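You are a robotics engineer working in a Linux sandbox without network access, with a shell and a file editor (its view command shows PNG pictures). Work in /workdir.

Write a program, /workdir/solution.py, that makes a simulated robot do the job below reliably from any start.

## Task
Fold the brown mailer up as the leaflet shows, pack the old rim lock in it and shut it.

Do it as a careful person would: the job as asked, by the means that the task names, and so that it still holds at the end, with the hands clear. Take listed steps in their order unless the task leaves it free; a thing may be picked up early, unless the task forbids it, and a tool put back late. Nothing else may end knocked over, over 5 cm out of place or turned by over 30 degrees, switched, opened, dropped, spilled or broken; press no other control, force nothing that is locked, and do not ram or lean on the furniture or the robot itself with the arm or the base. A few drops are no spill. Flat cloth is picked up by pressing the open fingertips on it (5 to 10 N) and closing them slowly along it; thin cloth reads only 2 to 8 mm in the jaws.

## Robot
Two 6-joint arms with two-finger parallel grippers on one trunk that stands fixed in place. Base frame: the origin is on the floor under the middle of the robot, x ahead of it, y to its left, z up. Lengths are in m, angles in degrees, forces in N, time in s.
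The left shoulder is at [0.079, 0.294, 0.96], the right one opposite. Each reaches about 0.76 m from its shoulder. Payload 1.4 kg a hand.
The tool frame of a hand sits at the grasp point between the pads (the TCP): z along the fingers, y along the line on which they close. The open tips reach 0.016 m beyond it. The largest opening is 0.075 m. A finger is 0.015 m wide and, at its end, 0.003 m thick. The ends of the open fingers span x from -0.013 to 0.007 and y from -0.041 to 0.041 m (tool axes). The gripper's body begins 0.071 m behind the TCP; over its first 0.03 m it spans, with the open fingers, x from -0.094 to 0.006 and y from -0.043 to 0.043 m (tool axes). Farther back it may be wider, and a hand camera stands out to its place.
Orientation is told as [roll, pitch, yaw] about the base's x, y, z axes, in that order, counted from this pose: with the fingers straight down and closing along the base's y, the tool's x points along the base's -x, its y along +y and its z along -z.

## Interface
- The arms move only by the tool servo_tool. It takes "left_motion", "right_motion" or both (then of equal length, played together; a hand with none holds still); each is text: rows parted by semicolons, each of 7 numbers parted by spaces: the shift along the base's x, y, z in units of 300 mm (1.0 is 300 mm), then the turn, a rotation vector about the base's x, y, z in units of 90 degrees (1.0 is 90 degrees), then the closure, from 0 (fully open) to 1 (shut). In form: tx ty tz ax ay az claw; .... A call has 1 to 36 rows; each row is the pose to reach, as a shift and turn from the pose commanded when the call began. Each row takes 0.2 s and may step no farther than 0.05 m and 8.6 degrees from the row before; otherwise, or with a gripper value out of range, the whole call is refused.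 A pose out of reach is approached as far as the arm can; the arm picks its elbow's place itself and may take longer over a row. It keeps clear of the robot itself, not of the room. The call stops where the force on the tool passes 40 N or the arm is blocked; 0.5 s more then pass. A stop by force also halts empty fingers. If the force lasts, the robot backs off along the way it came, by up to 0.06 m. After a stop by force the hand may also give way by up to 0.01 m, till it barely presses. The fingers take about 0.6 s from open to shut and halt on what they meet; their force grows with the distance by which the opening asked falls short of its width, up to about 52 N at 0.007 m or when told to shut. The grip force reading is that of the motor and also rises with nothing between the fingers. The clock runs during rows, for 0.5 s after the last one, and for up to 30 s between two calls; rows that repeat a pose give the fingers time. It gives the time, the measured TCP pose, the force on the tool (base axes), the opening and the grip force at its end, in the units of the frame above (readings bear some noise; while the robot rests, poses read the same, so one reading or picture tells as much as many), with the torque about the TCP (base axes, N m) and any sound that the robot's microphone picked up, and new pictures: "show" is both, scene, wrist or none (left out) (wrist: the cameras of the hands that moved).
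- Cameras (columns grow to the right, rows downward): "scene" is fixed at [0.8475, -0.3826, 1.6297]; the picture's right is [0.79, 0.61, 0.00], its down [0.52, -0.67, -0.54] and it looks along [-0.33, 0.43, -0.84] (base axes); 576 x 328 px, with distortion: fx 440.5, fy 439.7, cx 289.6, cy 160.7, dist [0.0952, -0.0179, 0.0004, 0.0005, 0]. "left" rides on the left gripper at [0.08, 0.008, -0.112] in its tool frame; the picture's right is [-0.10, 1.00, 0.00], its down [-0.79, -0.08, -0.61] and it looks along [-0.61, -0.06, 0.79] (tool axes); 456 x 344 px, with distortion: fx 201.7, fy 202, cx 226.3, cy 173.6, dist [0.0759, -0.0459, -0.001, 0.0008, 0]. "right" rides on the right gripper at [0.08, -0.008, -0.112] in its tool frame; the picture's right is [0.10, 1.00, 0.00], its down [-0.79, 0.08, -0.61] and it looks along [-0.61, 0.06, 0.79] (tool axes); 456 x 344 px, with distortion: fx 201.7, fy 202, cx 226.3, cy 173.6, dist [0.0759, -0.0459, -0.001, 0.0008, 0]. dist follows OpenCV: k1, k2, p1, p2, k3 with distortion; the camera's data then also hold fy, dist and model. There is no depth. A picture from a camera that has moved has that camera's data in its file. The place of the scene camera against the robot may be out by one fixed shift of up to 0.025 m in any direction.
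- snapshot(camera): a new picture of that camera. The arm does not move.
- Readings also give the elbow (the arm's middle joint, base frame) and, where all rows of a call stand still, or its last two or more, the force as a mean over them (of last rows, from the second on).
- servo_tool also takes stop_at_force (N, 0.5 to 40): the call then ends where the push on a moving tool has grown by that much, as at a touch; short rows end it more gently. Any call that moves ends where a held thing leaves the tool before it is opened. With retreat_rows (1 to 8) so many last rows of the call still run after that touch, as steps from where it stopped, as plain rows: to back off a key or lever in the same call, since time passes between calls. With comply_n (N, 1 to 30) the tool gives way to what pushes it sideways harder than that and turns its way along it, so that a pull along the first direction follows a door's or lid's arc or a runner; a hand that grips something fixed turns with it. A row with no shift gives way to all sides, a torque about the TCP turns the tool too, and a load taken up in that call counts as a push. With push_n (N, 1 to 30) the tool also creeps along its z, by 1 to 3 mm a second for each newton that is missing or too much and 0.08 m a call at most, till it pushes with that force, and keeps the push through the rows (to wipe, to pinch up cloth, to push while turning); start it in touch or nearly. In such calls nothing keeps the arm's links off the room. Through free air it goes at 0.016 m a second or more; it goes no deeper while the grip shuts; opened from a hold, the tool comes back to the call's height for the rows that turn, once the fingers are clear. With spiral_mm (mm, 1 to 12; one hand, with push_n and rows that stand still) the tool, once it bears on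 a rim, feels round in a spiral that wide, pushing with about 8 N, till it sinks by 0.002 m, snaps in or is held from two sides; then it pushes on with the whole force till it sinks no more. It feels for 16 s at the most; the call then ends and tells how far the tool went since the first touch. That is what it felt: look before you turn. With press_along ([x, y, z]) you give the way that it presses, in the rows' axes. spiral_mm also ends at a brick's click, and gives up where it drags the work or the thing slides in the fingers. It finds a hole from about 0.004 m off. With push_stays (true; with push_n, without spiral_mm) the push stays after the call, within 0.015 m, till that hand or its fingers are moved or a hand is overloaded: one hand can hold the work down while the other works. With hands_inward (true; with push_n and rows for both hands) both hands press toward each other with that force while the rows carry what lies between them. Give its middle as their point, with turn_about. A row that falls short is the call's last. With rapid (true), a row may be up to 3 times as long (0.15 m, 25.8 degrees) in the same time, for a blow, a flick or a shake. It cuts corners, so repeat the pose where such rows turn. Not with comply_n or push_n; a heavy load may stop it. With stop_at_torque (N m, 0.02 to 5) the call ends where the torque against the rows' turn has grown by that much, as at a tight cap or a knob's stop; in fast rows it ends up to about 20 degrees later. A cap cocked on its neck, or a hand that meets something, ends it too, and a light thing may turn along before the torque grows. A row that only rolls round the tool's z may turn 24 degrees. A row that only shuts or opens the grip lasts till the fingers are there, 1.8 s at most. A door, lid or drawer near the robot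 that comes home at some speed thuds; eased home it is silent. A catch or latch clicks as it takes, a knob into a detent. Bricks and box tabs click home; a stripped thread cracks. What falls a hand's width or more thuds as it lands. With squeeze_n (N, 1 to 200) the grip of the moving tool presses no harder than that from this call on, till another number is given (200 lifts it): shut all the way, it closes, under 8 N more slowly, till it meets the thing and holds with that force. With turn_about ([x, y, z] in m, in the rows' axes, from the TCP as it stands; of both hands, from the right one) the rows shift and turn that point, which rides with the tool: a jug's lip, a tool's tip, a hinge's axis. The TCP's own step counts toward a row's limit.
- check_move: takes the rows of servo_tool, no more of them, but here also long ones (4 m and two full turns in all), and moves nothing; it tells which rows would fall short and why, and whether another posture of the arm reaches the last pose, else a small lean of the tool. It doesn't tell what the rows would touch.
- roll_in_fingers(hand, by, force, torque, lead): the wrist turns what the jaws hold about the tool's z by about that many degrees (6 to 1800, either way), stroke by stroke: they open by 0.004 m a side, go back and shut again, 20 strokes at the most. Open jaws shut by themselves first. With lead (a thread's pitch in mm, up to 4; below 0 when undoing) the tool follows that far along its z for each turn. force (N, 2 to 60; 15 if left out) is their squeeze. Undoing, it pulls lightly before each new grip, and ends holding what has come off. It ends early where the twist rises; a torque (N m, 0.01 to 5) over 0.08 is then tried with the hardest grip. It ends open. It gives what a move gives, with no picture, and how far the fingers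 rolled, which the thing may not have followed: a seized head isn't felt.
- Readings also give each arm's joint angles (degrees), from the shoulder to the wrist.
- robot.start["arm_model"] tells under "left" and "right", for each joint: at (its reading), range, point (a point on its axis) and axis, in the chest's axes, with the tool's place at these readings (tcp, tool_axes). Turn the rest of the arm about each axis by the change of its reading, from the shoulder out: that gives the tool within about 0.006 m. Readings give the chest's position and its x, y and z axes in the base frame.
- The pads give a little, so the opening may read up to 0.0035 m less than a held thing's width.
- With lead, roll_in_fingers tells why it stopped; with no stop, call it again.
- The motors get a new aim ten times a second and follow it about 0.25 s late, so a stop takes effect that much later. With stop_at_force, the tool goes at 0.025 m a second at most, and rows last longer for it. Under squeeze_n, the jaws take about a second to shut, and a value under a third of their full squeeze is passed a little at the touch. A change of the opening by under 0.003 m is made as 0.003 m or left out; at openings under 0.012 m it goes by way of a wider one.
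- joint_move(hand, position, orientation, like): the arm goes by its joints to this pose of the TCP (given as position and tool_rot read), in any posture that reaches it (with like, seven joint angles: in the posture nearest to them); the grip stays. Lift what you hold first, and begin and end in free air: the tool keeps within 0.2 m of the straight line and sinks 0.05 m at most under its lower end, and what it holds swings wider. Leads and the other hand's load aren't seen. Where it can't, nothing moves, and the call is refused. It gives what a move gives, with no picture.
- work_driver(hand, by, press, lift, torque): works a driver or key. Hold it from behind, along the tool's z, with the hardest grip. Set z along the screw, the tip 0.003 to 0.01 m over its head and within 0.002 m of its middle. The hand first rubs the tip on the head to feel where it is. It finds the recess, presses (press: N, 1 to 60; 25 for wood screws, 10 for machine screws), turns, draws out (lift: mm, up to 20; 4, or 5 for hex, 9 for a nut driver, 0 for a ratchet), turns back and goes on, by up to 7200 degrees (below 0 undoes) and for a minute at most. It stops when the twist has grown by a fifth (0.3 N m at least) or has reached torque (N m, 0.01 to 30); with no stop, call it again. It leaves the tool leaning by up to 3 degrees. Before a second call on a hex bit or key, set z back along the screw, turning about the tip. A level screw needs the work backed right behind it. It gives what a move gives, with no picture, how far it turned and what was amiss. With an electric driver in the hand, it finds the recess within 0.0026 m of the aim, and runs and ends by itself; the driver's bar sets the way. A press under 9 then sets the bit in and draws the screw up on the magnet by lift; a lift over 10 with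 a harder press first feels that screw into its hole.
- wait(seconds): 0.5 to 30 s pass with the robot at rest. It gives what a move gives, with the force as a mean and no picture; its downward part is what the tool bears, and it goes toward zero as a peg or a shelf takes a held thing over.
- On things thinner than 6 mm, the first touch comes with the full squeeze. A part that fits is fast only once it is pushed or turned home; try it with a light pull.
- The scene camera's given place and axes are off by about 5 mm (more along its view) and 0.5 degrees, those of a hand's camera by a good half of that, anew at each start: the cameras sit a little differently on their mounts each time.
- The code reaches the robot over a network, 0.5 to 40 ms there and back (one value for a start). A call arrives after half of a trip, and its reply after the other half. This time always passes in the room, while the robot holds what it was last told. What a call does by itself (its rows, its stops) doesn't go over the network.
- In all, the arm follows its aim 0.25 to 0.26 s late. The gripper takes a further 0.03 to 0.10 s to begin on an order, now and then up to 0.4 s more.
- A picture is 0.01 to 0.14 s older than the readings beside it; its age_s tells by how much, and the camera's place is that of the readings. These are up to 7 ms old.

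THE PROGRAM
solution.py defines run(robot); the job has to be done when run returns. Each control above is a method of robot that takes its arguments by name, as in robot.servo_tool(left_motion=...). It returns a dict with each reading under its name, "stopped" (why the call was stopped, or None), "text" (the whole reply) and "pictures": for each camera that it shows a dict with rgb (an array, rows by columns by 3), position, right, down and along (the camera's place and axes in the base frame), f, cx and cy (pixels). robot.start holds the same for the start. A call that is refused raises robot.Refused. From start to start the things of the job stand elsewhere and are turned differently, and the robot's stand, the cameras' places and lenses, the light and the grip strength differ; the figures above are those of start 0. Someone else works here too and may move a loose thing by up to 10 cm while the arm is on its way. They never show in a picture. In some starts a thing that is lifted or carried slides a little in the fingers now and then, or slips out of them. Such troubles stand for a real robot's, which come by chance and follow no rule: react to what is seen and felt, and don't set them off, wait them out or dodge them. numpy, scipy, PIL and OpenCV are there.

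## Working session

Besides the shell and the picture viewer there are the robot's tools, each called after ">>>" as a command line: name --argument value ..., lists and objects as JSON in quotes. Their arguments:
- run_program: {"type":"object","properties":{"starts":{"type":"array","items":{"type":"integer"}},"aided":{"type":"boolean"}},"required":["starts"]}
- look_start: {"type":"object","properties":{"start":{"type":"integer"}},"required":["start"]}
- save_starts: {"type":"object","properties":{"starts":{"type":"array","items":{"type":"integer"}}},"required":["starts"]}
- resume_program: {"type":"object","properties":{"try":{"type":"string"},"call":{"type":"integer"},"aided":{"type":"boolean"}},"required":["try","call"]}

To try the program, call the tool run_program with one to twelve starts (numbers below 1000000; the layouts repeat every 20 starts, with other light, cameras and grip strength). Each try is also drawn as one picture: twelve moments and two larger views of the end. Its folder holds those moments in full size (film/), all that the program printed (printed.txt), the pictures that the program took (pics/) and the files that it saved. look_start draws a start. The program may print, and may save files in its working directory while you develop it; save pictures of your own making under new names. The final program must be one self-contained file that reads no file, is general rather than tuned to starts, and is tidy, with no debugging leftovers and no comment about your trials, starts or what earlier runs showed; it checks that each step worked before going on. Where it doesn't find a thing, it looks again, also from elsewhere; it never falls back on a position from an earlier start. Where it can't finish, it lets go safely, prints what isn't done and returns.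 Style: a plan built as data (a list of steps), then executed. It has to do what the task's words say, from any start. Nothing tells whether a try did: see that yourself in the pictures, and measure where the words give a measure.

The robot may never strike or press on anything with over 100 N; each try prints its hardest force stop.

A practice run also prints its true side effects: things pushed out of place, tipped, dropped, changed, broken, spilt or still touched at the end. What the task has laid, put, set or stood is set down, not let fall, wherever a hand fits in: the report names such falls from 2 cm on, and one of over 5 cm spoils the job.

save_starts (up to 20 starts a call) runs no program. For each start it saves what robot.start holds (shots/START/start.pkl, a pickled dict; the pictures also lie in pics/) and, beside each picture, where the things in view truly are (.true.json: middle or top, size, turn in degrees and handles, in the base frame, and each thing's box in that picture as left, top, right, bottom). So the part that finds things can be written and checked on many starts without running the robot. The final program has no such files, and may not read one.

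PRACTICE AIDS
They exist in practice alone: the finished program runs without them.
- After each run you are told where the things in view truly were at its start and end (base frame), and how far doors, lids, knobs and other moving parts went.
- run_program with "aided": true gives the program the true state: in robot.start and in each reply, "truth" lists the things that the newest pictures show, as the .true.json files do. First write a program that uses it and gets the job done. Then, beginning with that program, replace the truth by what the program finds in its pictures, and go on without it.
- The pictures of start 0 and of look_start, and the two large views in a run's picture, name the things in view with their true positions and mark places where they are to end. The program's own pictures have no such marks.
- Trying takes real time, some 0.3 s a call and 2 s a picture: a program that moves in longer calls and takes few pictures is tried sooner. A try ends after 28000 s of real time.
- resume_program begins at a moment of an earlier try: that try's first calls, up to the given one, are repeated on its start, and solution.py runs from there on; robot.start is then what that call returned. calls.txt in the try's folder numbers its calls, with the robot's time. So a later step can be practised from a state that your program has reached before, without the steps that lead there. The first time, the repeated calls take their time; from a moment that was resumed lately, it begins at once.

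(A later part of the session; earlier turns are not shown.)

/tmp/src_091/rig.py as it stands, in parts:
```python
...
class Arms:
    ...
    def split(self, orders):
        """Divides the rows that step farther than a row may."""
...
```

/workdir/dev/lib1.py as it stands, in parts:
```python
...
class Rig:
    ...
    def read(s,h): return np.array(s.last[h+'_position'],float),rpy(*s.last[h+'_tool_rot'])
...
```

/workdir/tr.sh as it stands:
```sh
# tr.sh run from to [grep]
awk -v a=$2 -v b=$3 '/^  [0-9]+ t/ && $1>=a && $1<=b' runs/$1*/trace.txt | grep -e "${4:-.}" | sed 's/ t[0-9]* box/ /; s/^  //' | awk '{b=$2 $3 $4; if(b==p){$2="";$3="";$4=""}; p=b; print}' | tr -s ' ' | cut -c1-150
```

```bash
cd /workdir; grep -n "MARK" runs/092_start72/out.txt | tail -7; bash tr.sh 092_start72 575 670 | cut -c1-200
```

```text
32:MARK 523 t841 stage 4
37:MARK 550 t884 stage 5
43:MARK 586 t938 stage 5
48:MARK 629 t1006 stage 5
55:MARK 678 t1083 stage 5
61:MARK 725 t1153 stage 5
67:MARK 773 t1225 stage 5
575 (513 -101 -84) |l(-82 -4 63) e(0 0 -3) w0 
576 |l(-79 -4 52) e(3 0 1) w0 lt=93 li=86
577 |l(-80 -2 56) e(1 3 5) w0
578 |l(-83 -5 87) e(-1 -1 -4) w0
579 |l(-125 -69 218) e(0 0 -2) w75
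580 |r(34 -50 17) e(-2 1 1) w2
581 |r(35 -50 17) e(-2 1 1) w75
582 |r(38 -59 89) e(0 -1 -1) w75
583 |r(175 -114 259) e(0 0 0) w75
587 |l(-51 -63 90) e(2 1 0) w75
591 |l(-52 -65 15) e(1 -1 0) w75
592 |l(-52 -65 15) e(1 -1 0) w75
593 (514 -99 -84) |l(-51 -68 13) e(1 -2 -2) w2 fr=90
594 (514 -99 -85) |l(-51 -70 9) e(0 -4 -6) w2 
595 |r(229 -15 82) e(2 2 2) w0
599 (515 -96 -84) |l(-53 -67 23) e(0 0 -2) w2 tilt=13
600 |r(159 -18 6) e(1 -1 -1) w0
601 (516 -93 -84) |l(-50 -71 9) e(-4 -3 -6) w2 ro=12 rt=8 ri=7 tilt=0
602 (518 -92 -83) |r(48 -21 61) e(-7 -13 -12) w30 |l(-51 -71 9) e(-5 -1 -6) w2 ro=1 rt=37 ri=-1
603 |r(76 -18 10) e(18 -10 -10) w52 |l(-51 -71 9) e(-5 -1 -6) w2
604 (518 -94 -83) |r(79 -15 19) e(-2 -7 -9) w2 rfe=90
605 (518 -95 -83) |r(78 -15 19) e(-2 -7 -9) w2 
606 (516 -96 -85) |r(79 -16 16) e(0 -13 -12) w3 
607 |r(79 -15 4) e(-1 -12 -6) w3
608 |r(77 -7 24) e(-2 -4 -4) w18
609 |r(78 -3 28) e(-2 0 0) w18
610 |r(79 -3 28) e(-1 0 0) w2
611 |r(78 -5 27) e(-1 -2 -1) w2
612 |r(78 -5 10) e(-1 -1 0) w3
613 |r(80 -8 26) e(0 -5 -2) w18
614 |r(80 -4 29) e(0 -1 1) w18
615 |r(78 -3 29) e(-1 0 1) w2
616 |r(79 -7 27) e(-1 -4 -1) w2
617 |r(78 -7 4) e(-1 -4 -6) w3
618 |r(81 -6 25) e(1 -3 -3) w18
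619 |r(79 -4 27) e(-1 -1 -1) w18
620 |r(76 -4 68) e(1 -1 -1) w25
621 |r(76 -3 90) e(1 0 -1) w0
622 |r(61 -133 221) e(0 -2 1) w75
623 (516 -96 -84) |l(-51 -68 12) e(1 1 3) w2 
624 (516 -96 -85) |l(-50 -69 11) e(0 1 2) w75 
625 |l(-50 -70 87) e(-2 -1 -3) w75
626 |l(-104 -20 173) e(-1 0 -3) w75
633 |l(-50 -63 91) e(2 1 1) w75
637 (516 -95 -85) |l(-50 -66 13) e(1 -2 -2) w75 
638 |l(-50 -66 13) e(1 -2 -2) w75
639 (517 -95 -85) |l(-49 -68 12) e(2 -2 -3) w2 
640 |l(-50 -69 8) e(1 -4 -7) w2
641 |r(228 -19 80) e(2 -1 0) w0
645 (518 -91 -85) |l(-52 -67 22) e(1 0 -3) w2 tilt=13
646 |r(158 -16 6) e(0 0 -1) w0
647 (518 -88 -84) |l(-50 -70 8) e(-4 -4 -7) w2 tilt=0
648 |r(49 -14 64) e(-6 -9 -8) w31 |l(-50 -70 8) e(-4 -4 -7) w2 ro=5
649 |r(81 -8 33) e(-11 -4 0) w60 |l(-50 -70 8) e(-4 -4 -7) w2
650 |r(85 -7 32) e(-7 -2 -1) w60
651 |r(88 -6 32) e(-4 -1 -1) w60
652 |r(90 -5 32) e(-2 0 -1) w60
653 |r(76 -14 10) e(18 -10 -10) w52 |l(-50 -70 8) e(-4 -4 -7) w2
654 (517 -93 -85) |r(78 -7 17) e(-1 -6 -11) w2 
655 |r(78 -7 17) e(-1 -6 -11) w2
656 (516 -93 -85) |r(78 -9 16) e(0 -8 -12) w3 
657 (516 -93 -86) |r(78 -8 4) e(0 -9 -6) w3 
658 |r(76 -3 24) e(-2 -3 -4) w18 rbe=72
659 |r(76 0 26) e(-2 -1 -2) w18
660 (516 -93 -85) |r(78 -1 27) e(0 0 -1) w2 
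661 |r(78 -2 26) e(0 -2 -2) w2
662 |r(78 -1 12) e(0 -1 2) w3
663 |r(78 -4 25) e(0 -3 -3) w17 rbe=68
664 |r(78 -1 28) e(0 -1 0) w17
665 |r(78 -1 29) e(0 0 1) w2
666 |r(78 -3 27) e(0 -2 -1) w2
667 |r(79 -3 21) e(1 -2 11) w2
668 (517 -93 -85) |r(80 -8 5) e(1 -6 -23) w12 
670 (518 -93 -85) |l(-49 -68 11) e(0 0 -1) w2 
```

View /workdir/runs/092_start72/film.png

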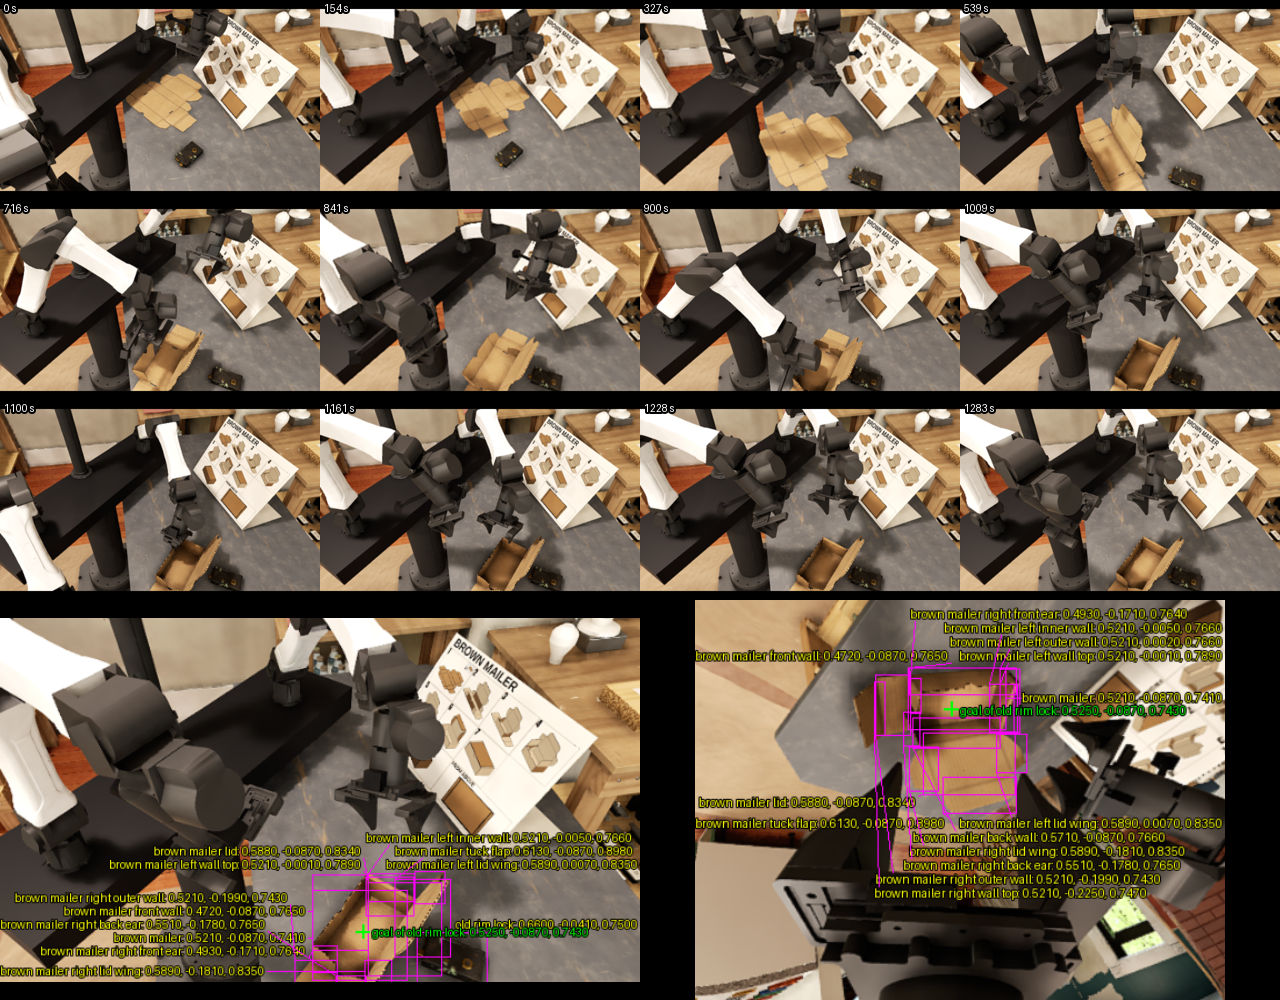

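```bash
cd /workdir; cat rolls.py; python rolls.py 092 091 090; grep -n "rbe=\|rfe=\|ba=" runs/092_start72/trace.txt | cut -c1-150 | sed -n 14,75p
```

```text
import re,glob,sys
for d in sorted(sum((glob.glob('runs/%s*'%a) for a in sys.argv[1:]),[])):
    try: L=open(d+'/trace.txt').read().split('\n')
    except: continue
    st={}; cur=None
    for l in L:
        m=re.match(r' > roll the (\w+) side wall over: (\w+) m\S+ opt (\S+)',l)
        if m: cur=dict(h=m[1][0],arm=m[2][0],opt=m[3],seq=[],on=False)
        if re.match(r'  \d+ t',l):
            for k,v in re.findall(r' (\w+)=(-?\d+)',l): st[k]=int(v)
            if cur:
                h=cur['h']; w=re.search(r'\|%s\((\S+) (\S+) (\S+)\) e\((\S+) (\S+) (\S+)\) w(\d+)'%cur['arm'],l)
                if w and 45<int(w[7])<56 and not cur['on']: cur['on']=True; cur['ba']=st.get('ba'); cur['fr']=st.get('fr')
                if cur['on'] and w and len(cur['seq'])<9: cur['seq'].append('%s,%s:%s'%(w[3],w[7],st.get(h+'t')))
        if cur and 'click' in l: cur['seq'].append('CLICK'); print(d[5:],cur['h'],cur['arm'],cur['opt'],'ba',cur.get('ba'),'fr',cur.get('fr'),len(cur['seq']),' '.join(cur['seq'])); cur=None
        if cur and l.startswith('MARK'): print(d[5:],cur['h'],cur['arm'],cur['opt'],'ba',cur.get('ba'),'fr',cur.get('fr'),'NO',' '.join(cur['seq'])); cur=None
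090_start26 l l 0/13 ba 86 fr 89 6 17,52:97 21,8:68 21,8:68 19,9:68 6,10:81 CLICK
090_start26 r r 4/10 ba 88 fr 89 6 19,52:98 24,8:69 24,8:69 22,9:69 5,10:83 CLICK
090_start36 r r 1/10 ba 85 fr 86 6 16,52:96 23,8:68 23,8:68 23,9:68 4,9:82 CLICK
090_start36 l l 3/13 ba 88 fr 89 6 22,52:98 26,8:69 26,8:69 23,9:69 5,9:82 CLICK
090_start37 l l 1/13 ba 82 fr 90 6 16,52:89 22,8:69 22,8:69 21,9:69 5,9:82 CLICK
090_start37 r r 3/10 ba 88 fr 90 6 19,52:96 25,8:69 25,8:69 22,9:69 7,9:83 CLICK
090_start38 r r 1/10 ba 89 fr 89 6 16,52:95 21,8:69 21,8:69 20,9:69 6,9:82 CLICK
090_start38 l l 4/5 ba 89 fr 89 6 23,52:97 29,8:69 29,8:69 27,9:69 7,10:84 CLICK
090_start39 r r 1/10 ba 86 fr 88 6 19,52:98 24,8:69 24,8:69 22,9:69 5,9:82 CLICK
090_start39 l l 4/13 ba 88 fr 90 10 19,52:96 29,15:83 29,15:83 28,15:83 17,18:83 13,14:71 24,18:71 30,18:71 30,9:71 CLICK
091_start28 r r 2/10 ba 85 fr 89 6 17,52:97 22,9:69 23,9:69 20,9:69 11,9:82 CLICK
091_start28 l l 4/8 ba 88 fr 91 6 20,52:98 24,8:68 24,8:68 22,9:68 5,9:82 CLICK
091_start60 r r 0/10 ba 88 fr 89 6 22,52:98 31,8:69 31,8:69 28,9:69 9,10:84 CLICK
091_start60 l l 1/13 ba 88 fr 91 6 18,52:96 21,8:68 21,8:68 20,9:68 4,10:82 CLICK
091_start62 r r 4/10 ba 83 fr 89 6 19,52:93 25,8:69 25,8:69 23,9:69 5,9:81 CLICK
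091_start62 l l 4/13 ba 88 fr 89 6 19,52:98 24,8:69 24,8:69 23,9:69 4,9:82 CLICK
091_start67 r r 1/10 ba 86 fr 90 6 15,52:89 19,8:68 19,8:68 18,9:68 6,9:81 CLICK
091_start67 l l 4/13 ba 88 fr 90 6 18,52:98 22,8:68 22,8:68 21,9:68 5,9:82 CLICK
091_start69 r r 2/10 ba 82 fr 88 6 23,52:86 26,8:68 27,8:68 25,9:68 4,9:82 CLICK
091_start69 l l 4/13 ba 88 fr 90 6 17,52:95 22,8:69 22,8:69 21,9:69 4,9:83 CLICK
091_start72 l l 0/13 ba 80 fr 86 NO 19,52:75 24,8:67 25,8:67 19,9:67 5,9:67 19,19:65 28,19:61 30,19:61 32,19:61
091_start72 l l 0/13 ba 87 fr 87 NO 8,52:38 35,5:4 36,5:4 31,6:4 28,6:4 35,18:17 36,18:17 35,18:17 35,18:17
091_start72 l l 0/13 ba 83 fr 86 NO 10,51:25 21,29:84 22,28:84 18,30:68 10,32:73 19,28:92 21,26:92 23,25:90 29,21:86
091_start72 r r 2/10 ba 83 fr 88 10 16,52:85 18,8:68 18,8:68 16,9:68 12,9:78 23,19:78 27,19:78 27,9:76 27,9:76 CLICK
091_start72 l l 0/13 ba None fr None NO 
091_start72 l l 0/13 ba None fr None NO 
091_start72 l l 0/13 ba None fr None NO 
091_start72 l l 3/13 ba None fr None NO 
091_start73 r r 0/10 ba 85 fr 89 6 18,53:96 23,8:69 23,8:69 21,9:69 5,9:82 CLICK
091_start73 l l 1/13 ba 88 fr 89 6 17,52:97 22,8:69 22,8:69 21,9:69 4,9:83 CLICK
092_start72 l l 0/13 ba 86 fr 86 6 24,52:97 29,8:68 29,8:68 26,9:68 7,9:83 CLICK
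092_start72 r r 0/10 ba 88 fr 90 NO 10,52:37 19,2:37 19,2:37 16,3:37 4,3:37 24,18:37 28,18:37 28,2:37 27,2:37
092_start72 r r 1/10 ba 88 fr 90 NO 10,52:37 17,2:37 17,2:37 16,3:37 4,3:37 24,18:37 26,18:37 27,2:37 26,2:37
092_start72 r r 2/10 ba 88 fr 90 NO 15,51:37 20,2:37 20,2:37 18,3:37 12,3:37 27,18:37 27,2:37 25,2:37 9,3:37
092_start72 r r 3/10 ba 88 fr 90 NO 9,52:37 17,2:37 17,2:37 14,3:37 3,3:37 28,18:37 28,2:37 26,2:37 11,3:37
37:  309 t502 box(402 -109 -28) |l(-39 14 25) e(-1 6 11) w0 lbe=-3 rbe=-3
38:  310 t502 box(402 -109 -28) |l(-39 13 24) e(-1 5 10) w0 ba=137 li=-8 lbe=-5 rbe=-5
39:  311 t503 box(402 -109 -28) |l(-39 12 23) e(-1 5 9) w0 lbe=-7 rbe=-7
40:  312 t504 box(402 -109 -28) |l(-39 11 22) e(-1 4 8) w0 ba=139 li=-12 lbe=-10 rbe=-10
42:  314 t505 box(402 -109 -28) |l(-39 10 21) e(-1 3 7) w0 li=-15 lbe=-14 rbe=-14
43:  315 t506 box(402 -109 -28) |l(-39 10 20) e(-1 2 6) w0 ba=142 lbe=-16 rbe=-16
45:  317 t508 box(402 -109 -28) |l(-39 10 20) e(-1 2 6) w0 lbe=-19 rbe=-19
46:  318 t508 box(402 -109 -28) |l(-38 9 19) e(0 2 6) w0 lbe=-21 rbe=-21
47:  319 t509 box(402 -109 -28) |l(-39 9 19) e(-1 2 5) w0 ba=144 li=-20
48:  320 t517 box(402 -109 -28) |l(-39 8 18) e(-1 1 5) w0 li=-22 lbe=-27 rbe=-27
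49:  321 t522 box(402 -109 -28) |l(-39 8 18) e(-1 1 4) w0 ba=146
50:  322 t528 box(402 -109 -27) |l(-39 136 214) e(0 0 4) w0 |r(22 -15 5) e(1 0 2) w0 ba=86 li=-9 lbe=-13 rbe=-13
78:  355 t579 box(403 -109 -27) |l(-41 36 40) e(0 -1 -4) w0 |r(20 -18 1) e(-3 -2 -2) w0 ba=98
85:  362 t584 box(403 -109 -27) |l(-42 27 35) e(-1 4 -2) w0 |r(20 -19 1) e(-3 -3 -2) w0 ba=113
86:  363 t585 box(403 -109 -27) |l(-42 26 34) e(-1 3 -3) w0 ba=116
90:  367 t588 box(403 -109 -27) |l(-42 16 28) e(-1 2 1) w0 |r(20 -19 1) e(-3 -3 -2) w0 ba=136
91:  368 t589 box(403 -109 -27) |l(-42 13 23) e(-2 7 15) w0 |r(20 -19 1) e(-3 -3 -2) w0 ba=141 li=-15 lbe=-17 rbe=-17
92:  369 t590 box(403 -109 -27) |l(-42 12 22) e(-2 6 14) w0 li=-18 lbe=-21 rbe=-21
93:  370 t591 box(403 -109 -27) |l(-42 11 20) e(-2 5 13) w0 ba=144 lbe=-24 rbe=-24
95:  372 t592 box(403 -109 -27) |l(-42 10 18) e(-2 4 11) w0 lbe=-28 rbe=-28 rw=-1
96:  373 t593 box(403 -109 -27) |l(-42 10 18) e(-2 4 10) w0 ba=147 li=-23
97:  374 t594 box(403 -109 -27) |l(-42 9 17) e(-2 3 9) w0 lbe=-32 rbe=-32
98:  375 t594 box(403 -109 -27) |l(-42 9 17) e(-2 3 9) w0 li=-25 lbe=-35 rbe=-35
99:  376 t595 box(403 -109 -27) |l(-43 9 16) e(-2 3 8) w0 ba=149 lbe=-38 rbe=-38
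100:  377 t596 box(403 -109 -27) |l(-42 9 16) e(-2 3 8) w0 li=-28 lbe=-42 rbe=-42
101:  378 t596 box(403 -109 -27) |l(-43 8 15) e(-2 2 7) w0 ba=152 lbe=-48 rbe=-48
102:  379 t597 box(403 -109 -27) |l(-42 8 14) e(-2 2 6) w0 ba=154 li=-32 lbe=-55 rbe=-55
103:  380 t605 box(403 -109 -27) |l(-42 7 12) e(-2 1 4) w0 ba=159 li=-38 lbe=-72 rbe=-72
105:  382 t616 box(403 -109 -27) |l(-43 135 209) e(-1 0 -1) w0 |r(20 -20 1) e(-3 -4 -2) w0 ba=94 li=-20 lbe=-42 rbe=-42
119:  400 t653 box(404 -111 -26) |r(38 -46 15) e(2 5 0) w2 fr=88 ba=91
134:  417 t679 box(457 -113 -83) |l(-32 -69 15) e(2 5 0) w2 fr=88 ba=87
139:  424 t689 box(457 -112 -83) |r(57 -30 15) e(1 0 -1) w0 |l(-31 -69 13) e(1 5 -2) w2 rfe=155
141:  426 t698 box(456 -113 -83) |r(142 -22 100) e(0 -2 -1) w0 |l(-32 -68 13) e(1 4 -2) w2 rfe=91
161:  449 t734 box(472 -109 -82) |l(-122 36 12) e(1 -6 -4) w0 |r(20 -52 17) e(0 11 2) w2 ba=89 lbe=13
178:  466 t747 box(472 -110 -83) |l(-81 13 14) e(-2 0 -2) w0 |r(20 -51 17) e(1 11 2) w2 ba=86 lbe=120
180:  468 t748 box(473 -111 -84) |l(-74 15 14) e(-2 -1 -2) w0 |r(20 -51 17) e(0 11 2) w2 ba=81 lbe=146
202:  493 t802 box(498 -106 -83) |r(105 40 10) e(-1 -9 -6) w0 |l(-64 -68 16) e(1 9 1) w2 ba=93 rbe=40
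205:  496 t804 box(498 -106 -83) |r(107 46 14) e(0 -3 -2) w0 rbe=34
206:  497 t805 box(498 -106 -83) |r(107 49 16) e(1 1 0) w0 rbe=30
207:  498 t806 box(498 -106 -83) |r(100 31 19) e(-1 1 3) w0 |l(-64 -68 16) e(1 8 1) w2 rbe=54
211:  502 t809 box(498 -106 -83) |r(83 15 15) e(-6 -3 -1) w0 |l(-64 -68 16) e(1 8 1) w2 rbe=87
214:  505 t812 box(498 -106 -83) |r(87 17 15) e(-2 -2 -1) w0 rbe=84
215:  506 t812 box(498 -106 -83) |r(73 19 18) e(0 4 2) w0 |l(-64 -68 16) e(1 8 1) w2 ba=90 rbe=101
218:  509 t815 box(498 -106 -83) |r(61 19 18) e(-1 1 2) w0 |l(-64 -68 16) e(1 8 1) w2 rbe=119
219:  510 t815 box(498 -106 -83) |r(53 27 20) e(-1 4 4) w0 |l(-64 -68 16) e(1 8 1) w2 ba=84 rbe=139
223:  514 t824 box(498 -105 -83) |r(54 25 16) e(-1 2 0) w0 rbe=137
224:  515 t830 box(496 -107 -85) |r(134 114 76) e(1 -1 0) w0 |l(-62 -69 16) e(0 7 1) w2 ba=86 rbe=80
226:  516 t834 box(496 -107 -84) |r(159 -106 255) e(-1 0 0) w75 rfe=74
276:  571 t918 box(513 -101 -84) |l(-85 -8 7) e(6 -3 -3) w9 ba=88 lt=83 li=97
308:  604 t968 box(518 -94 -83) |r(79 -15 19) e(-2 -7 -9) w2 rfe=90
359:  658 t1052 box(516 -93 -86) |r(76 -3 24) e(-2 -3 -4) w18 rbe=72
364:  663 t1061 box(516 -93 -85) |r(78 -4 25) e(0 -3 -3) w17 rbe=68
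450:  753 t1196 box(522 -88 -89) |r(78 -12 3) e(1 -13 -7) w3 rfe=92
457:  760 t1207 box(523 -88 -89) |r(78 -5 25) e(1 -5 -3) w2 rfe=90
483:  792 t1253 box(524 -81 -89) |r(48 -17 63) e(-6 -11 -9) w30 |l(-48 -70 9) e(-3 -4 -6) w2 rbe=71
```

```bash
cd /workdir; cat > ears.py <<'E'
import re,glob,sys
for d in sorted(sum((glob.glob('runs/%s*'%a) for a in sys.argv[1:]),[])):
    try: L=open(d+'/trace.txt').read().split('\n')
    except: continue
    st={}; cur=None; order=''; hist={}; outl=[]; top={}
    for l in L:
        m=re.match(r' > fold the (\w+) (\w+) ear in: (\w+) m\S+ opt (\d+)',l)
        if m: order+=' %s%s%s'%(m[1][0],m[2][0],m[4])
        m=re.match(r' > roll the (\w+) side wall over: (\w+) m\S+ opt (\S+)',l)
        if m: cur=dict(h=m[1][0],st=None)
        if re.match(r'  \d+ t',l):
            for k,v in re.findall(r' (\w+)=(-?\d+)',l): st[k]=int(v); top[k]=max(top.get(k,0),int(v))
            if cur and 'tilt=0' in l and not cur['st']: cur['st']=dict(st)
        if cur and ('click' in l or l.startswith('MARK')):
            s=cur['st'] or st; h=cur['h']; outl.append('%s fe%s(%s) be%s(%s) %s'%(h,s.get(h+'fe'),top.get(h+'fe'),s.get(h+'be'),top.get(h+'be'),'ok' if 'click' in l else 'NO')); cur=None
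    if outl: print(d[5:],order,'|',' | '.join(outl[:3]))
E
python ears.py 08 09
```

```text
080_start23  lb3 lf6 rb5 rf0 | r fe84(145) be84(142) ok | l fe84(149) be88(150) ok
080_start27  lb3 lf7 rf0 rb3 | r fe80(148) be78(133) ok | l fe85(150) be86(145) ok
081_start21  rf0 rb3 lf0 lb3 | r fe79(146) be87(150) ok | l fe82(151) be91(155) ok
081_start24  lb5 rb3 lf6 rf6 | l fe87(154) be85(144) NO | l fe87(154) be85(144) NO | l fe89(154) be88(144) NO
081_start25  lb0 lf3 rb3 rf6 | l fe86(146) be82(147) ok | r fe84(144) be84(142) ok
081_start32  lb3 rb3 lf0 rf6 | l fe75(134) be92(157) NO | l fe75(134) be89(157) NO | l fe75(134) be90(157) NO
083_start32  lb3 rb3 lf1 rf1 | l fe77(134) be94(158) ok | r fe87(150) be76(130) ok
085_start24  lb3 rb3 lf6 rf7 | r fe82(142) be81(137) ok | l fe86(153) be84(143) ok
085_start28  rf0 rb3 lb5 lf7 | l fe84(152) be87(148) ok | r fe78(142) be87(147) ok
085_start30  lf0 lb3 rb3 rf6 | r fe85(148) be79(134) ok | l fe84(150) be89(149) ok
085_start31  lb1 rb3 lf0 rf6 | l fe84(148) be94(163) ok | r fe85(148) be76(129) ok
085_start33  lf7 lb3 lb3 rf0 rb3 | l fe83(143) be83(143) ok | r fe84(148) be82(140) ok
088_start26  lf0 lb3 lb3 rb5 rf6 | l fe86(150) be83(141) ok | r fe85(146) be86(146) ok
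088_start28  rf0 rb3 lb5 lf7 | r fe75(145) be84(147) ok | l fe86(153) be87(148) ok
088_start30  lb1 lf3 rb1 rf3 | l fe82(149) be86(149) ok | r fe88(150) be85(156) ok
088_start33  lf1 rb3 rf5 lb3 | l fe85(144) be84(143) ok | r fe90(153) be82(141) ok
088_start34  rf0 lb3 rb3 rb3 lb5 lf0 | l fe89(152) be83(142) ok | r fe85(150) be87(149) ok
090_start26  lf0 lb3 lb3 rb3 rf6 | l fe84(152) be84(142) ok | r fe84(145) be84(152) ok
090_start36  lb5 lf5 rb3 rf6 | r fe86(149) be80(137) ok | l fe79(134) be80(138) ok
090_start37  rb3 lf7 lb5 rf7 | l fe91(154) be88(148) ok | r fe84(147) be86(154) ok
090_start38  lb3 rf1 lf6 rb3 | r fe88(152) be83(147) ok | l fe85(154) be84(144) ok
090_start39  rf0 lb3 lf5 rb3 | r fe77(152) be88(152) ok | l fe97(163) be82(144) ok
091_start28  rf0 rb3 lb5 lf7 | r fe78(148) be84(142) ok | l fe88(151) be82(146) ok
091_start60  lf7 rf0 rb3 lb3 | r fe82(151) be82(143) ok | l fe91(154) be81(148) ok
091_start62  rb3 rf7 lf5 lb3 | r fe86(150) be84(147) ok | l fe83(150) be87(148) ok
091_start67  lf0 lb3 lb3 rb3 rf6 | r fe87(154) be80(136) ok | l fe84(149) be82(145) ok
091_start69  rf0 rb3 lf0 lb3 | r fe79(147) be78(134) ok | l fe83(154) be83(145) ok
091_start72  rf0 lb3 rb3 lf0 lf0 | l fe74(126) be93(155) NO | l fe75(126) be93(155) NO | l fe64(126) be93(155) NO
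091_start73  lf7 rf0 rb3 lb5 | r fe87(153) be81(138) ok | l fe86(146) be86(146) ok
092_start72  rf0 lb3 rb3 lf0 | l fe75(128) be88(150) ok | r fe74(155) be80(139) NO | r fe90(155) be80(139) NO
```

```bash
cd /workdir; cat src/card.py; bash tr.sh 092_start72 485 520 | cut -c1-130
```

```text
# ---------------------------------------------------------------- the things, in mm: u along the mailer, v toward its lid

CARD = 2.9
FRONT, BACK, END = -49.5, 49.5, 88.2
HALVES = {'left': -1, 'right': 1}


def both(*half):
    return list(half) + [(-u, v) for u, v in half[::-1]]


def blank():
    """Each panel's parent, a point on its crease, the crease's direction, and its outline when flat."""
    panels = {
        'base': (None, (0, BACK), (-1, 0), both((END, FRONT), (END, BACK))),
        'front': ('base', (0, FRONT), (-1, 0), both((85, FRONT), (85, -97), (10, -97), (7, -90), (2, -87))),
        'back': ('base', (0, BACK), (1, 0), both((85, BACK), (85, 97.6))),
        'lid': ('back', (0, 97.6), (1, 0), both((77, 97.6), (77, 193.1))),
        'tuck': ('lid', (0, 193.1), (1, 0), both((73, 193.1), (73, 216), (70, 226), (63, 233), (53, 236))),
    }
    ear = [(85, 52.5), (127, 52.5), (131, 56), (131, 80), (106, 95), (85, 96.5)]
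    for half, s in HALVES.items():
        for name, parent, u, corners in (
                ('front ear', 'front', 85, [(u, -v) for u, v in ear]),
                ('back ear', 'back', 85, ear),
                ('outer', 'base', END, [(END, -50.5), (136.4, -50.5), (136.4, 50.5), (END, 50.5)]),
                ('top', half + ' outer', 136.4, [(136.4, -47), (143, -47), (143, 47), (136.4, 47)]),
                ('inner', half + ' top', 143, [(143, -46.5), (190, -44.5), (190, -9), (193, -8), (193, 8), (190, 9),
                                               (190, 44.5), (143, 46.5)]),
                ('wing', 'lid', 77, [(77, 100), (86, 101.5), (96, 110), (106, 124), (116, 142), (116, 173), (77, 187)])):
            panels[f'{half} {name}'] = (parent, (s * u, 0), (0, -s), [(s * a, b) for a, b in corners])
    return panels


LOCK_SIZE, LOCK_WEIGHT, LEAFLET_SIZE = (0.105, 0.056, 0.02), 4.0, (0.43, 0.2, 0.27, 65)
LOCK = {'bottom': (None, (0, 0), (1, 0), both((46.5, -27), (46.5, 27))),
        'side': ('bottom', (0, 27), (1, 0), both((46.5, 27), (46.5, 45))),
        'top': ('side', (0, 45), (1, 0), both((46.5, 45), (46.5, 99)))}
LEAFLET = {'face': (None, (0, -96), (1, 0), both((210, -96), (210, 201)))}


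def rim(corners, step):
    """For points along an outline: the point, and 1 mm from it along the outline, outward and off the panel."""
    corners = np.column_stack([corners, np.zeros(len(corners))])
    sense, points = np.sign(cv2.contourArea(corners[:, :2].astype(np.float32), oriented=True)), []
    for a, b in zip(corners, np.roll(corners, -1, 0)):
        count, along = round(math.dist(a, b) / step), unit(b - a)
        points += [a + (b - a) * (k + 0.5) / count + [(0, 0, 0), along, sense * np.cross(along, (0, 0, 1)), (0, 0, 1)]
                   for k in range(count)]
    return np.array(points)


def spread(corners, step):
    """Points over a panel and along its outline, about `step` apart."""
    corners = np.array(corners, np.float32)
    ranges = [np.arange(low + step / 2, high, step) for low, high in zip(corners.min(0), corners.max(0))]
    points = [p for p in itertools.product(*ranges) if cv2.pointPolygonTest(corners, p, False) > 0]
    for a, b in zip(corners, np.roll(corners, -1, 0)):
        points += list(np.linspace(a, b, 1 + int(math.dist(a, b) / step), endpoint=False))
    return np.column_stack([points, np.zeros(len(points))])


class Thing:
    """Flat panels joined by creases. Its state is x and y in mm, the yaw, and the angle of each crease."""

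    def __init__(self, panels, **angles):
        self.panels, self.slot = panels, {name: k + 3 for k, name in enumerate(panels)}
        self.state = np.array([0, 0, 0] + [angles.get(name, 0) for name in panels], float)
        self.rims, self.dots, self.faces = ([make(panel[3], step) for panel in panels.values()]
                                            for make, step in ((rim, 8), (spread, 30), (spread, 999)))

    def __getitem__(self, name):
        return self.state[self.slot[name]]

    def __setitem__(self, name, angle):
        self.state[self.slot[name]] = angle

    def bend(self, angles):
        for name, angle in angles.items():
            self[name] = angle

    @property
    def pose(self):
        return self.state[:3] / (1000, 1000, 1)

    @pose.setter
    def pose(self, pose):
        self.state[:3] = np.multiply(pose, (1000, 1000, 1))

    def parts(self, points, state):
        """Points given panel by panel on the flat, as they lie in the base frame in this state."""
        turns = turn([np.multiply((*panel[2], 0), angle) for panel, angle in zip(self.panels.values(), state[3:])])
        frames, parts = {None: (spin(2, state[2]), np.array([*state[:2], 1000 * TABLE + CARD / 2]))}, []
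        for (name, (parent, point, _, _)), own, some in zip(self.panels.items(), turns, points):
            (m, shift), point = frames[parent], np.array([*point, 0.0])
            m, shift = frames[name] = m @ own, shift + m @ (point - own @ point)
            parts.append((some @ m.T + shift) / 1000)
        return parts

    def shown(self):
        return self.parts(self.faces, self.state)

    def cloud(self):
        return np.concatenate(self.parts(self.dots, self.state))

    def own_cloud(self):
        return np.concatenate(self.parts(self.dots, np.r_[0, 0, 0, self.state[3:]]))

    def pairs(self, inset, every=1):
        """Points just inside and just outside of each edge, in the thing's own frame."""
        points = np.concatenate(self.parts(self.rims, np.r_[0, 0, 0, self.state[3:]]))[::every]
        return points[:, :1] + (points[:, 2:3] - points[:, :1]) * [[-inset], [inset]]
485 (484 -112 -85) |l(-67 -64 15) e(0 0 0) w75 
486 (498 -106 -83) |l(-64 -67 17) e(1 9 2) w2 fr=88
487 |l(-63 -67 16) e(1 9 1) w2
488 |r(141 89 72) e(0 0 -4) w0
492 |r(88 106 18) e(0 0 2) w0
493 |r(105 40 10) e(-1 -9 -6) w0 |l(-64 -68 16) e(1 9 1) w2 ba=93 rbe=40
494 |r(106 40 10) e(-1 -8 -6) w0
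495 |r(106 41 11) e(-1 -7 -5) w0
496 |r(107 46 14) e(0 -3 -2) w0 rbe=34
497 |r(107 49 16) e(1 1 0) w0 rbe=30
498 |r(100 31 19) e(-1 1 3) w0 |l(-64 -68 16) e(1 8 1) w2 rbe=54
499 |r(100 30 19) e(-2 0 3) w0
500 |r(100 30 19) e(-2 0 3) w0
501 |r(100 30 18) e(-2 0 2) w0
502 |r(83 15 15) e(-6 -3 -1) w0 |l(-64 -68 16) e(1 8 1) w2 rbe=87
503 |r(84 15 14) e(-5 -4 -2) w0
504 |r(84 16 15) e(-5 -3 -1) w0
505 |r(87 17 15) e(-2 -2 -1) w0 rbe=84
506 |r(73 19 18) e(0 4 2) w0 |l(-64 -68 16) e(1 8 1) w2 ba=90 rbe=101
507 |r(72 18 18) e(-1 3 2) w0
508 |r(72 16 17) e(-1 0 1) w0
509 |r(61 19 18) e(-1 1 2) w0 |l(-64 -68 16) e(1 8 1) w2 rbe=119
510 |r(53 27 20) e(-1 4 4) w0 |l(-64 -68 16) e(1 8 1) w2 ba=84 rbe=139
511 |r(52 27 19) e(-2 4 3) w0
512 |r(52 26 17) e(-2 3 1) w0
513 |r(53 25 17) e(-1 2 1) w0
514 (498 -105 -83) |r(54 25 16) e(-1 2 0) w0 rbe=137
515 (496 -107 -85) |r(134 114 76) e(1 -1 0) w0 |l(-62 -69 16) e(0 7 1) w2 ba=86 rbe=80
516 (496 -107 -84) |r(159 -106 255) e(-1 0 0) w75 rfe=74
517 |l(-65 -66 18) e(-1 2 3) w2
518 (504 -107 -86) |l(-63 -76 16) e(-2 2 1) w75 fr=50
519 |l(-63 -86 89) e(-1 0 -1) w75
520 |l(-146 -18 222) e(4 9 2) w75
```

```bash
cd /workdir; for r in 090_start39 091_start28 088_start28 091_start60; do echo $r; grep "rfe=\| > fold the right\| > roll the right" runs/$r/trace.txt | cut -c1-125 | tail -12; done
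```

```text
090_start39
 > fold the right front ear in: right m25 opt 0/9
  217 t369 box(443 -122 -87) |r(66 -48 15) e(-2 -6 -1) w0 |l(-38 -61 12) e(2 3 -3) w2 rfe=152
  219 t371 box(443 -122 -87) |r(66 -45 16) e(-2 -3 0) w0 rfe=148
  220 t371 box(443 -122 -87) |r(67 -42 16) e(-2 0 0) w0 rfe=143
  222 t380 box(443 -122 -87) |r(155 -40 100) e(-1 -2 -1) w0 |l(-38 -61 12) e(2 3 -3) w2 rfe=82
 > fold the right back ear in: right m25 opt 3/0
 > roll the right side wall over: right m25 opt 1/10
  364 t598 box(444 57 -88) |l(-41 -65 89) e(-1 0 -1) w74 rfe=77
  379 t620 box(442 61 -87) |r(77 -17 19) e(6 -2 -1) w52 |l(-40 -61 12) e(-3 1 -3) w2 rfe=89 ro=89 rt=98 ri=61
 > fold the right wing in: left m25 opt 0/6
091_start28
  116 t211 box(312 228 -23) |r(38 -66 25) e(1 9 11) w0 fr=58 rfe=5
  118 t213 box(312 228 -23) |r(40 -65 31) e(2 9 2) w0 |l(29 16 2) e(-2 0 -1) w0 fr=62 rfe=1
 > fold the right front ear in: right m25 opt 0/0
  277 t442 box(430 234 -78) |r(62 -29 19) e(-2 -4 3) w0 |l(-27 -52 11) e(-1 1 -4) w2 rfe=148
  279 t443 box(429 234 -78) |r(62 -26 18) e(-2 -3 2) w0 rfe=145
  280 t444 box(429 234 -78) |r(62 -25 18) e(-1 -1 2) w0 rfe=143
  282 t453 box(429 234 -78) |r(153 -19 97) e(1 -2 -4) w0 |l(-27 -51 11) e(-1 1 -4) w2 rfe=83
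 > fold the right back ear in: right m25 opt 3/0
  326 t511 box(425 231 -79) |r(144 112 71) e(0 -1 -5) w0 |l(-26 -51 12) e(1 -2 -3) w2 ba=90 rfe=78 rbe=84
 > roll the right side wall over: right m23 opt 2/10
  418 t654 box(421 237 -77) |r(68 -8 17) e(7 -2 -3) w52 |l(-46 -52 13) e(-3 1 -2) w2 rfe=89 rbe=89 ro=89 rt=97 ri=62
 > fold the right wing in: right m19 opt 3/1
088_start28
 > fold the right front ear in: right m25 opt 0/0
  262 t391 box(419 250 -78) |r(62 -26 18) e(-2 -4 2) w0 |l(-24 -51 11) e(0 0 -4) w2 ba=89 rfe=145
  265 t393 box(419 250 -78) |r(62 -24 17) e(-1 -2 1) w0 rfe=142
  267 t402 box(419 250 -78) |r(154 -15 97) e(3 0 -4) w0 |l(-24 -51 11) e(0 -1 -4) w2 rfe=82
 > fold the right back ear in: right m25 opt 3/0
  294 t448 box(415 248 -78) |r(146 115 71) e(1 0 -5) w0 |l(-24 -51 12) e(2 -3 -3) w2 ba=86 rfe=75 rbe=84
 > roll the right side wall over: right m18 opt 2/1
  370 t579 box(416 255 -74) |r(71 -3 16) e(7 -2 -4) w52 |l(-25 -50 12) e(-4 1 -3) w2 rfe=89 rbe=89 ro=89 rt=89 ri=73
091_start60
 > fold the right front ear in: right m25 opt 0/0
  285 t496 box(410 213 -87) |r(62 -26 17) e(-2 -4 1) w0 |l(-23 -47 12) e(2 5 -3) w2 rfe=151
  286 t497 box(410 213 -87) |r(61 -23 18) e(-4 -1 2) w0 rfe=148
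  288 t499 box(410 213 -87) |r(62 -22 17) e(-2 0 1) w0 rfe=146
  290 t508 box(410 213 -87) |r(152 -14 99) e(0 2 -2) w0 |l(-23 -48 12) e(2 5 -3) w2 rfe=85
 > fold the right back ear in: right m25 opt 3/0
  342 t580 box(414 212 -88) |l(-102 -74 308) e(1 -1 2) w74 rfe=82
 > roll the right side wall over: right m25 opt 0/10
  397 t666 box(411 220 -86) |r(69 5 22) e(4 0 2) w52 |l(-42 -48 13) e(-4 0 -2) w2 rfe=89 rbe=89 ro=89 rt=98 ri=61
 > fold the right wing in: left m25 opt 4/7
```

```bash
cd /workdir; bash tr.sh 091_start72 535 612 | cut -c1-130 | grep "=" ; grep "look 57\|look 58\|look 63" runs/091_start72/trace.txt
```

```text
536 (518 -112 -87) |r(37 -50 15) e(3 4 0) w2 lo=13 lt=7 li=6 ro=1 tilt=0
537 (521 -114 -88) |l(-75 -9 19) e(-3 -2 -1) w52 |r(37 -51 15) e(3 5 0) w2 lfe=89 lbe=89 lo=89 lt=75 li=96
538 (518 -104 -87) |l(-85 -9 24) e(3 -5 -4) w8 lt=67 li=113
542 |l(-86 -6 19) e(2 -4 -9) w19 lt=65 li=110
543 |l(-82 -3 28) e(5 -1 0) w19 lt=61 li=105
547 |l(-86 -2 31) e(2 0 3) w8 lt=63 li=116
550 |l(-82 -6 19) e(5 -4 9) w9 lt=67 li=113
551 |l(-86 -6 19) e(2 -4 -9) w19 lt=63
552 |l(-83 -2 31) e(5 0 3) w18 lt=59 li=108
556 (517 -104 -87) |l(-85 -3 31) e(2 0 3) w8 lt=62 li=118
559 |l(-82 -8 20) e(5 -4 10) w9 lt=67 li=113
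560 |l(-83 -6 23) e(4 -3 -5) w18 lt=61 li=111
561 |l(-82 -4 29) e(6 0 1) w18 lt=58 li=107
565 |l(-83 -7 63) e(-1 -4 -6) w25 lfe=86 lo=66 lt=40 li=72
566 |l(-82 -4 69) e(0 -1 0) w26 lo=55
567 |l(-81 -3 66) e(2 0 0) w0 lfe=84 lo=49
568 |l(-78 -5 53) e(4 -2 2) w0 lbe=93 lt=42 li=80
569 |l(-83 -6 83) e(-1 -3 -8) w0 lt=38 li=70
572 (529 -103 -84) |r(36 -59 18) e(-3 4 3) w75 fr=51 lfe=74
587 (527 -102 -83) |r(35 -49 15) e(-3 7 0) w2 fr=87 lfe=83
593 |l(-92 -22 39) e(7 0 7) w62 |r(36 -50 14) e(-1 6 -1) w2 lfe=90 lo=90
594 |l(-94 -21 37) e(6 0 5) w62 lo=87
595 |l(-95 -21 36) e(4 1 4) w62 lo=85
596 |l(-96 -21 34) e(3 1 2) w62 lo=80
597 |l(-98 -21 32) e(1 0 0) w62 lfe=88 lo=77
598 |l(-87 -21 8) e(-20 -15 -12) w52 |r(36 -50 14) e(-1 6 -1) w2 ba=87 lfe=81 lo=40
599 (532 -100 -84) |l(-87 -22 35) e(3 -9 7) w5 ba=85 lfe=90 lo=90 lt=4 li=2
603 |l(-92 -20 35) e(-2 -7 7) w18 lfe=88 lo=78 lt=17 li=18
608 (533 -99 -84) |l(-88 -15 38) e(1 -1 10) w2 lfe=93 lo=91 lt=2 li=1
609 |l(-86 -18 34) e(3 -4 6) w3 lfe=90
611 |l(-94 -14 38) e(-5 0 10) w18 lfe=86 lo=72 lt=18 li=20
612 |l(-91 -13 38) e(-2 0 10) w18 lo=74
   look 577 err(-8 -7 1) cov1.00 lt 9/37 li 90/70
   look 580 err(-8 -5 1) cov1.00 lt 12/37 li 90/70
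   look 584 err(-8 -4 2) cov1.00 li 90/70 rbe 90/73
   look 636 err(-8 -8 1) cov1.00 lt -39/22 li 79/24
   look 639 err(-9 -6 1) cov1.00 lt -36/22 li 78/24
```

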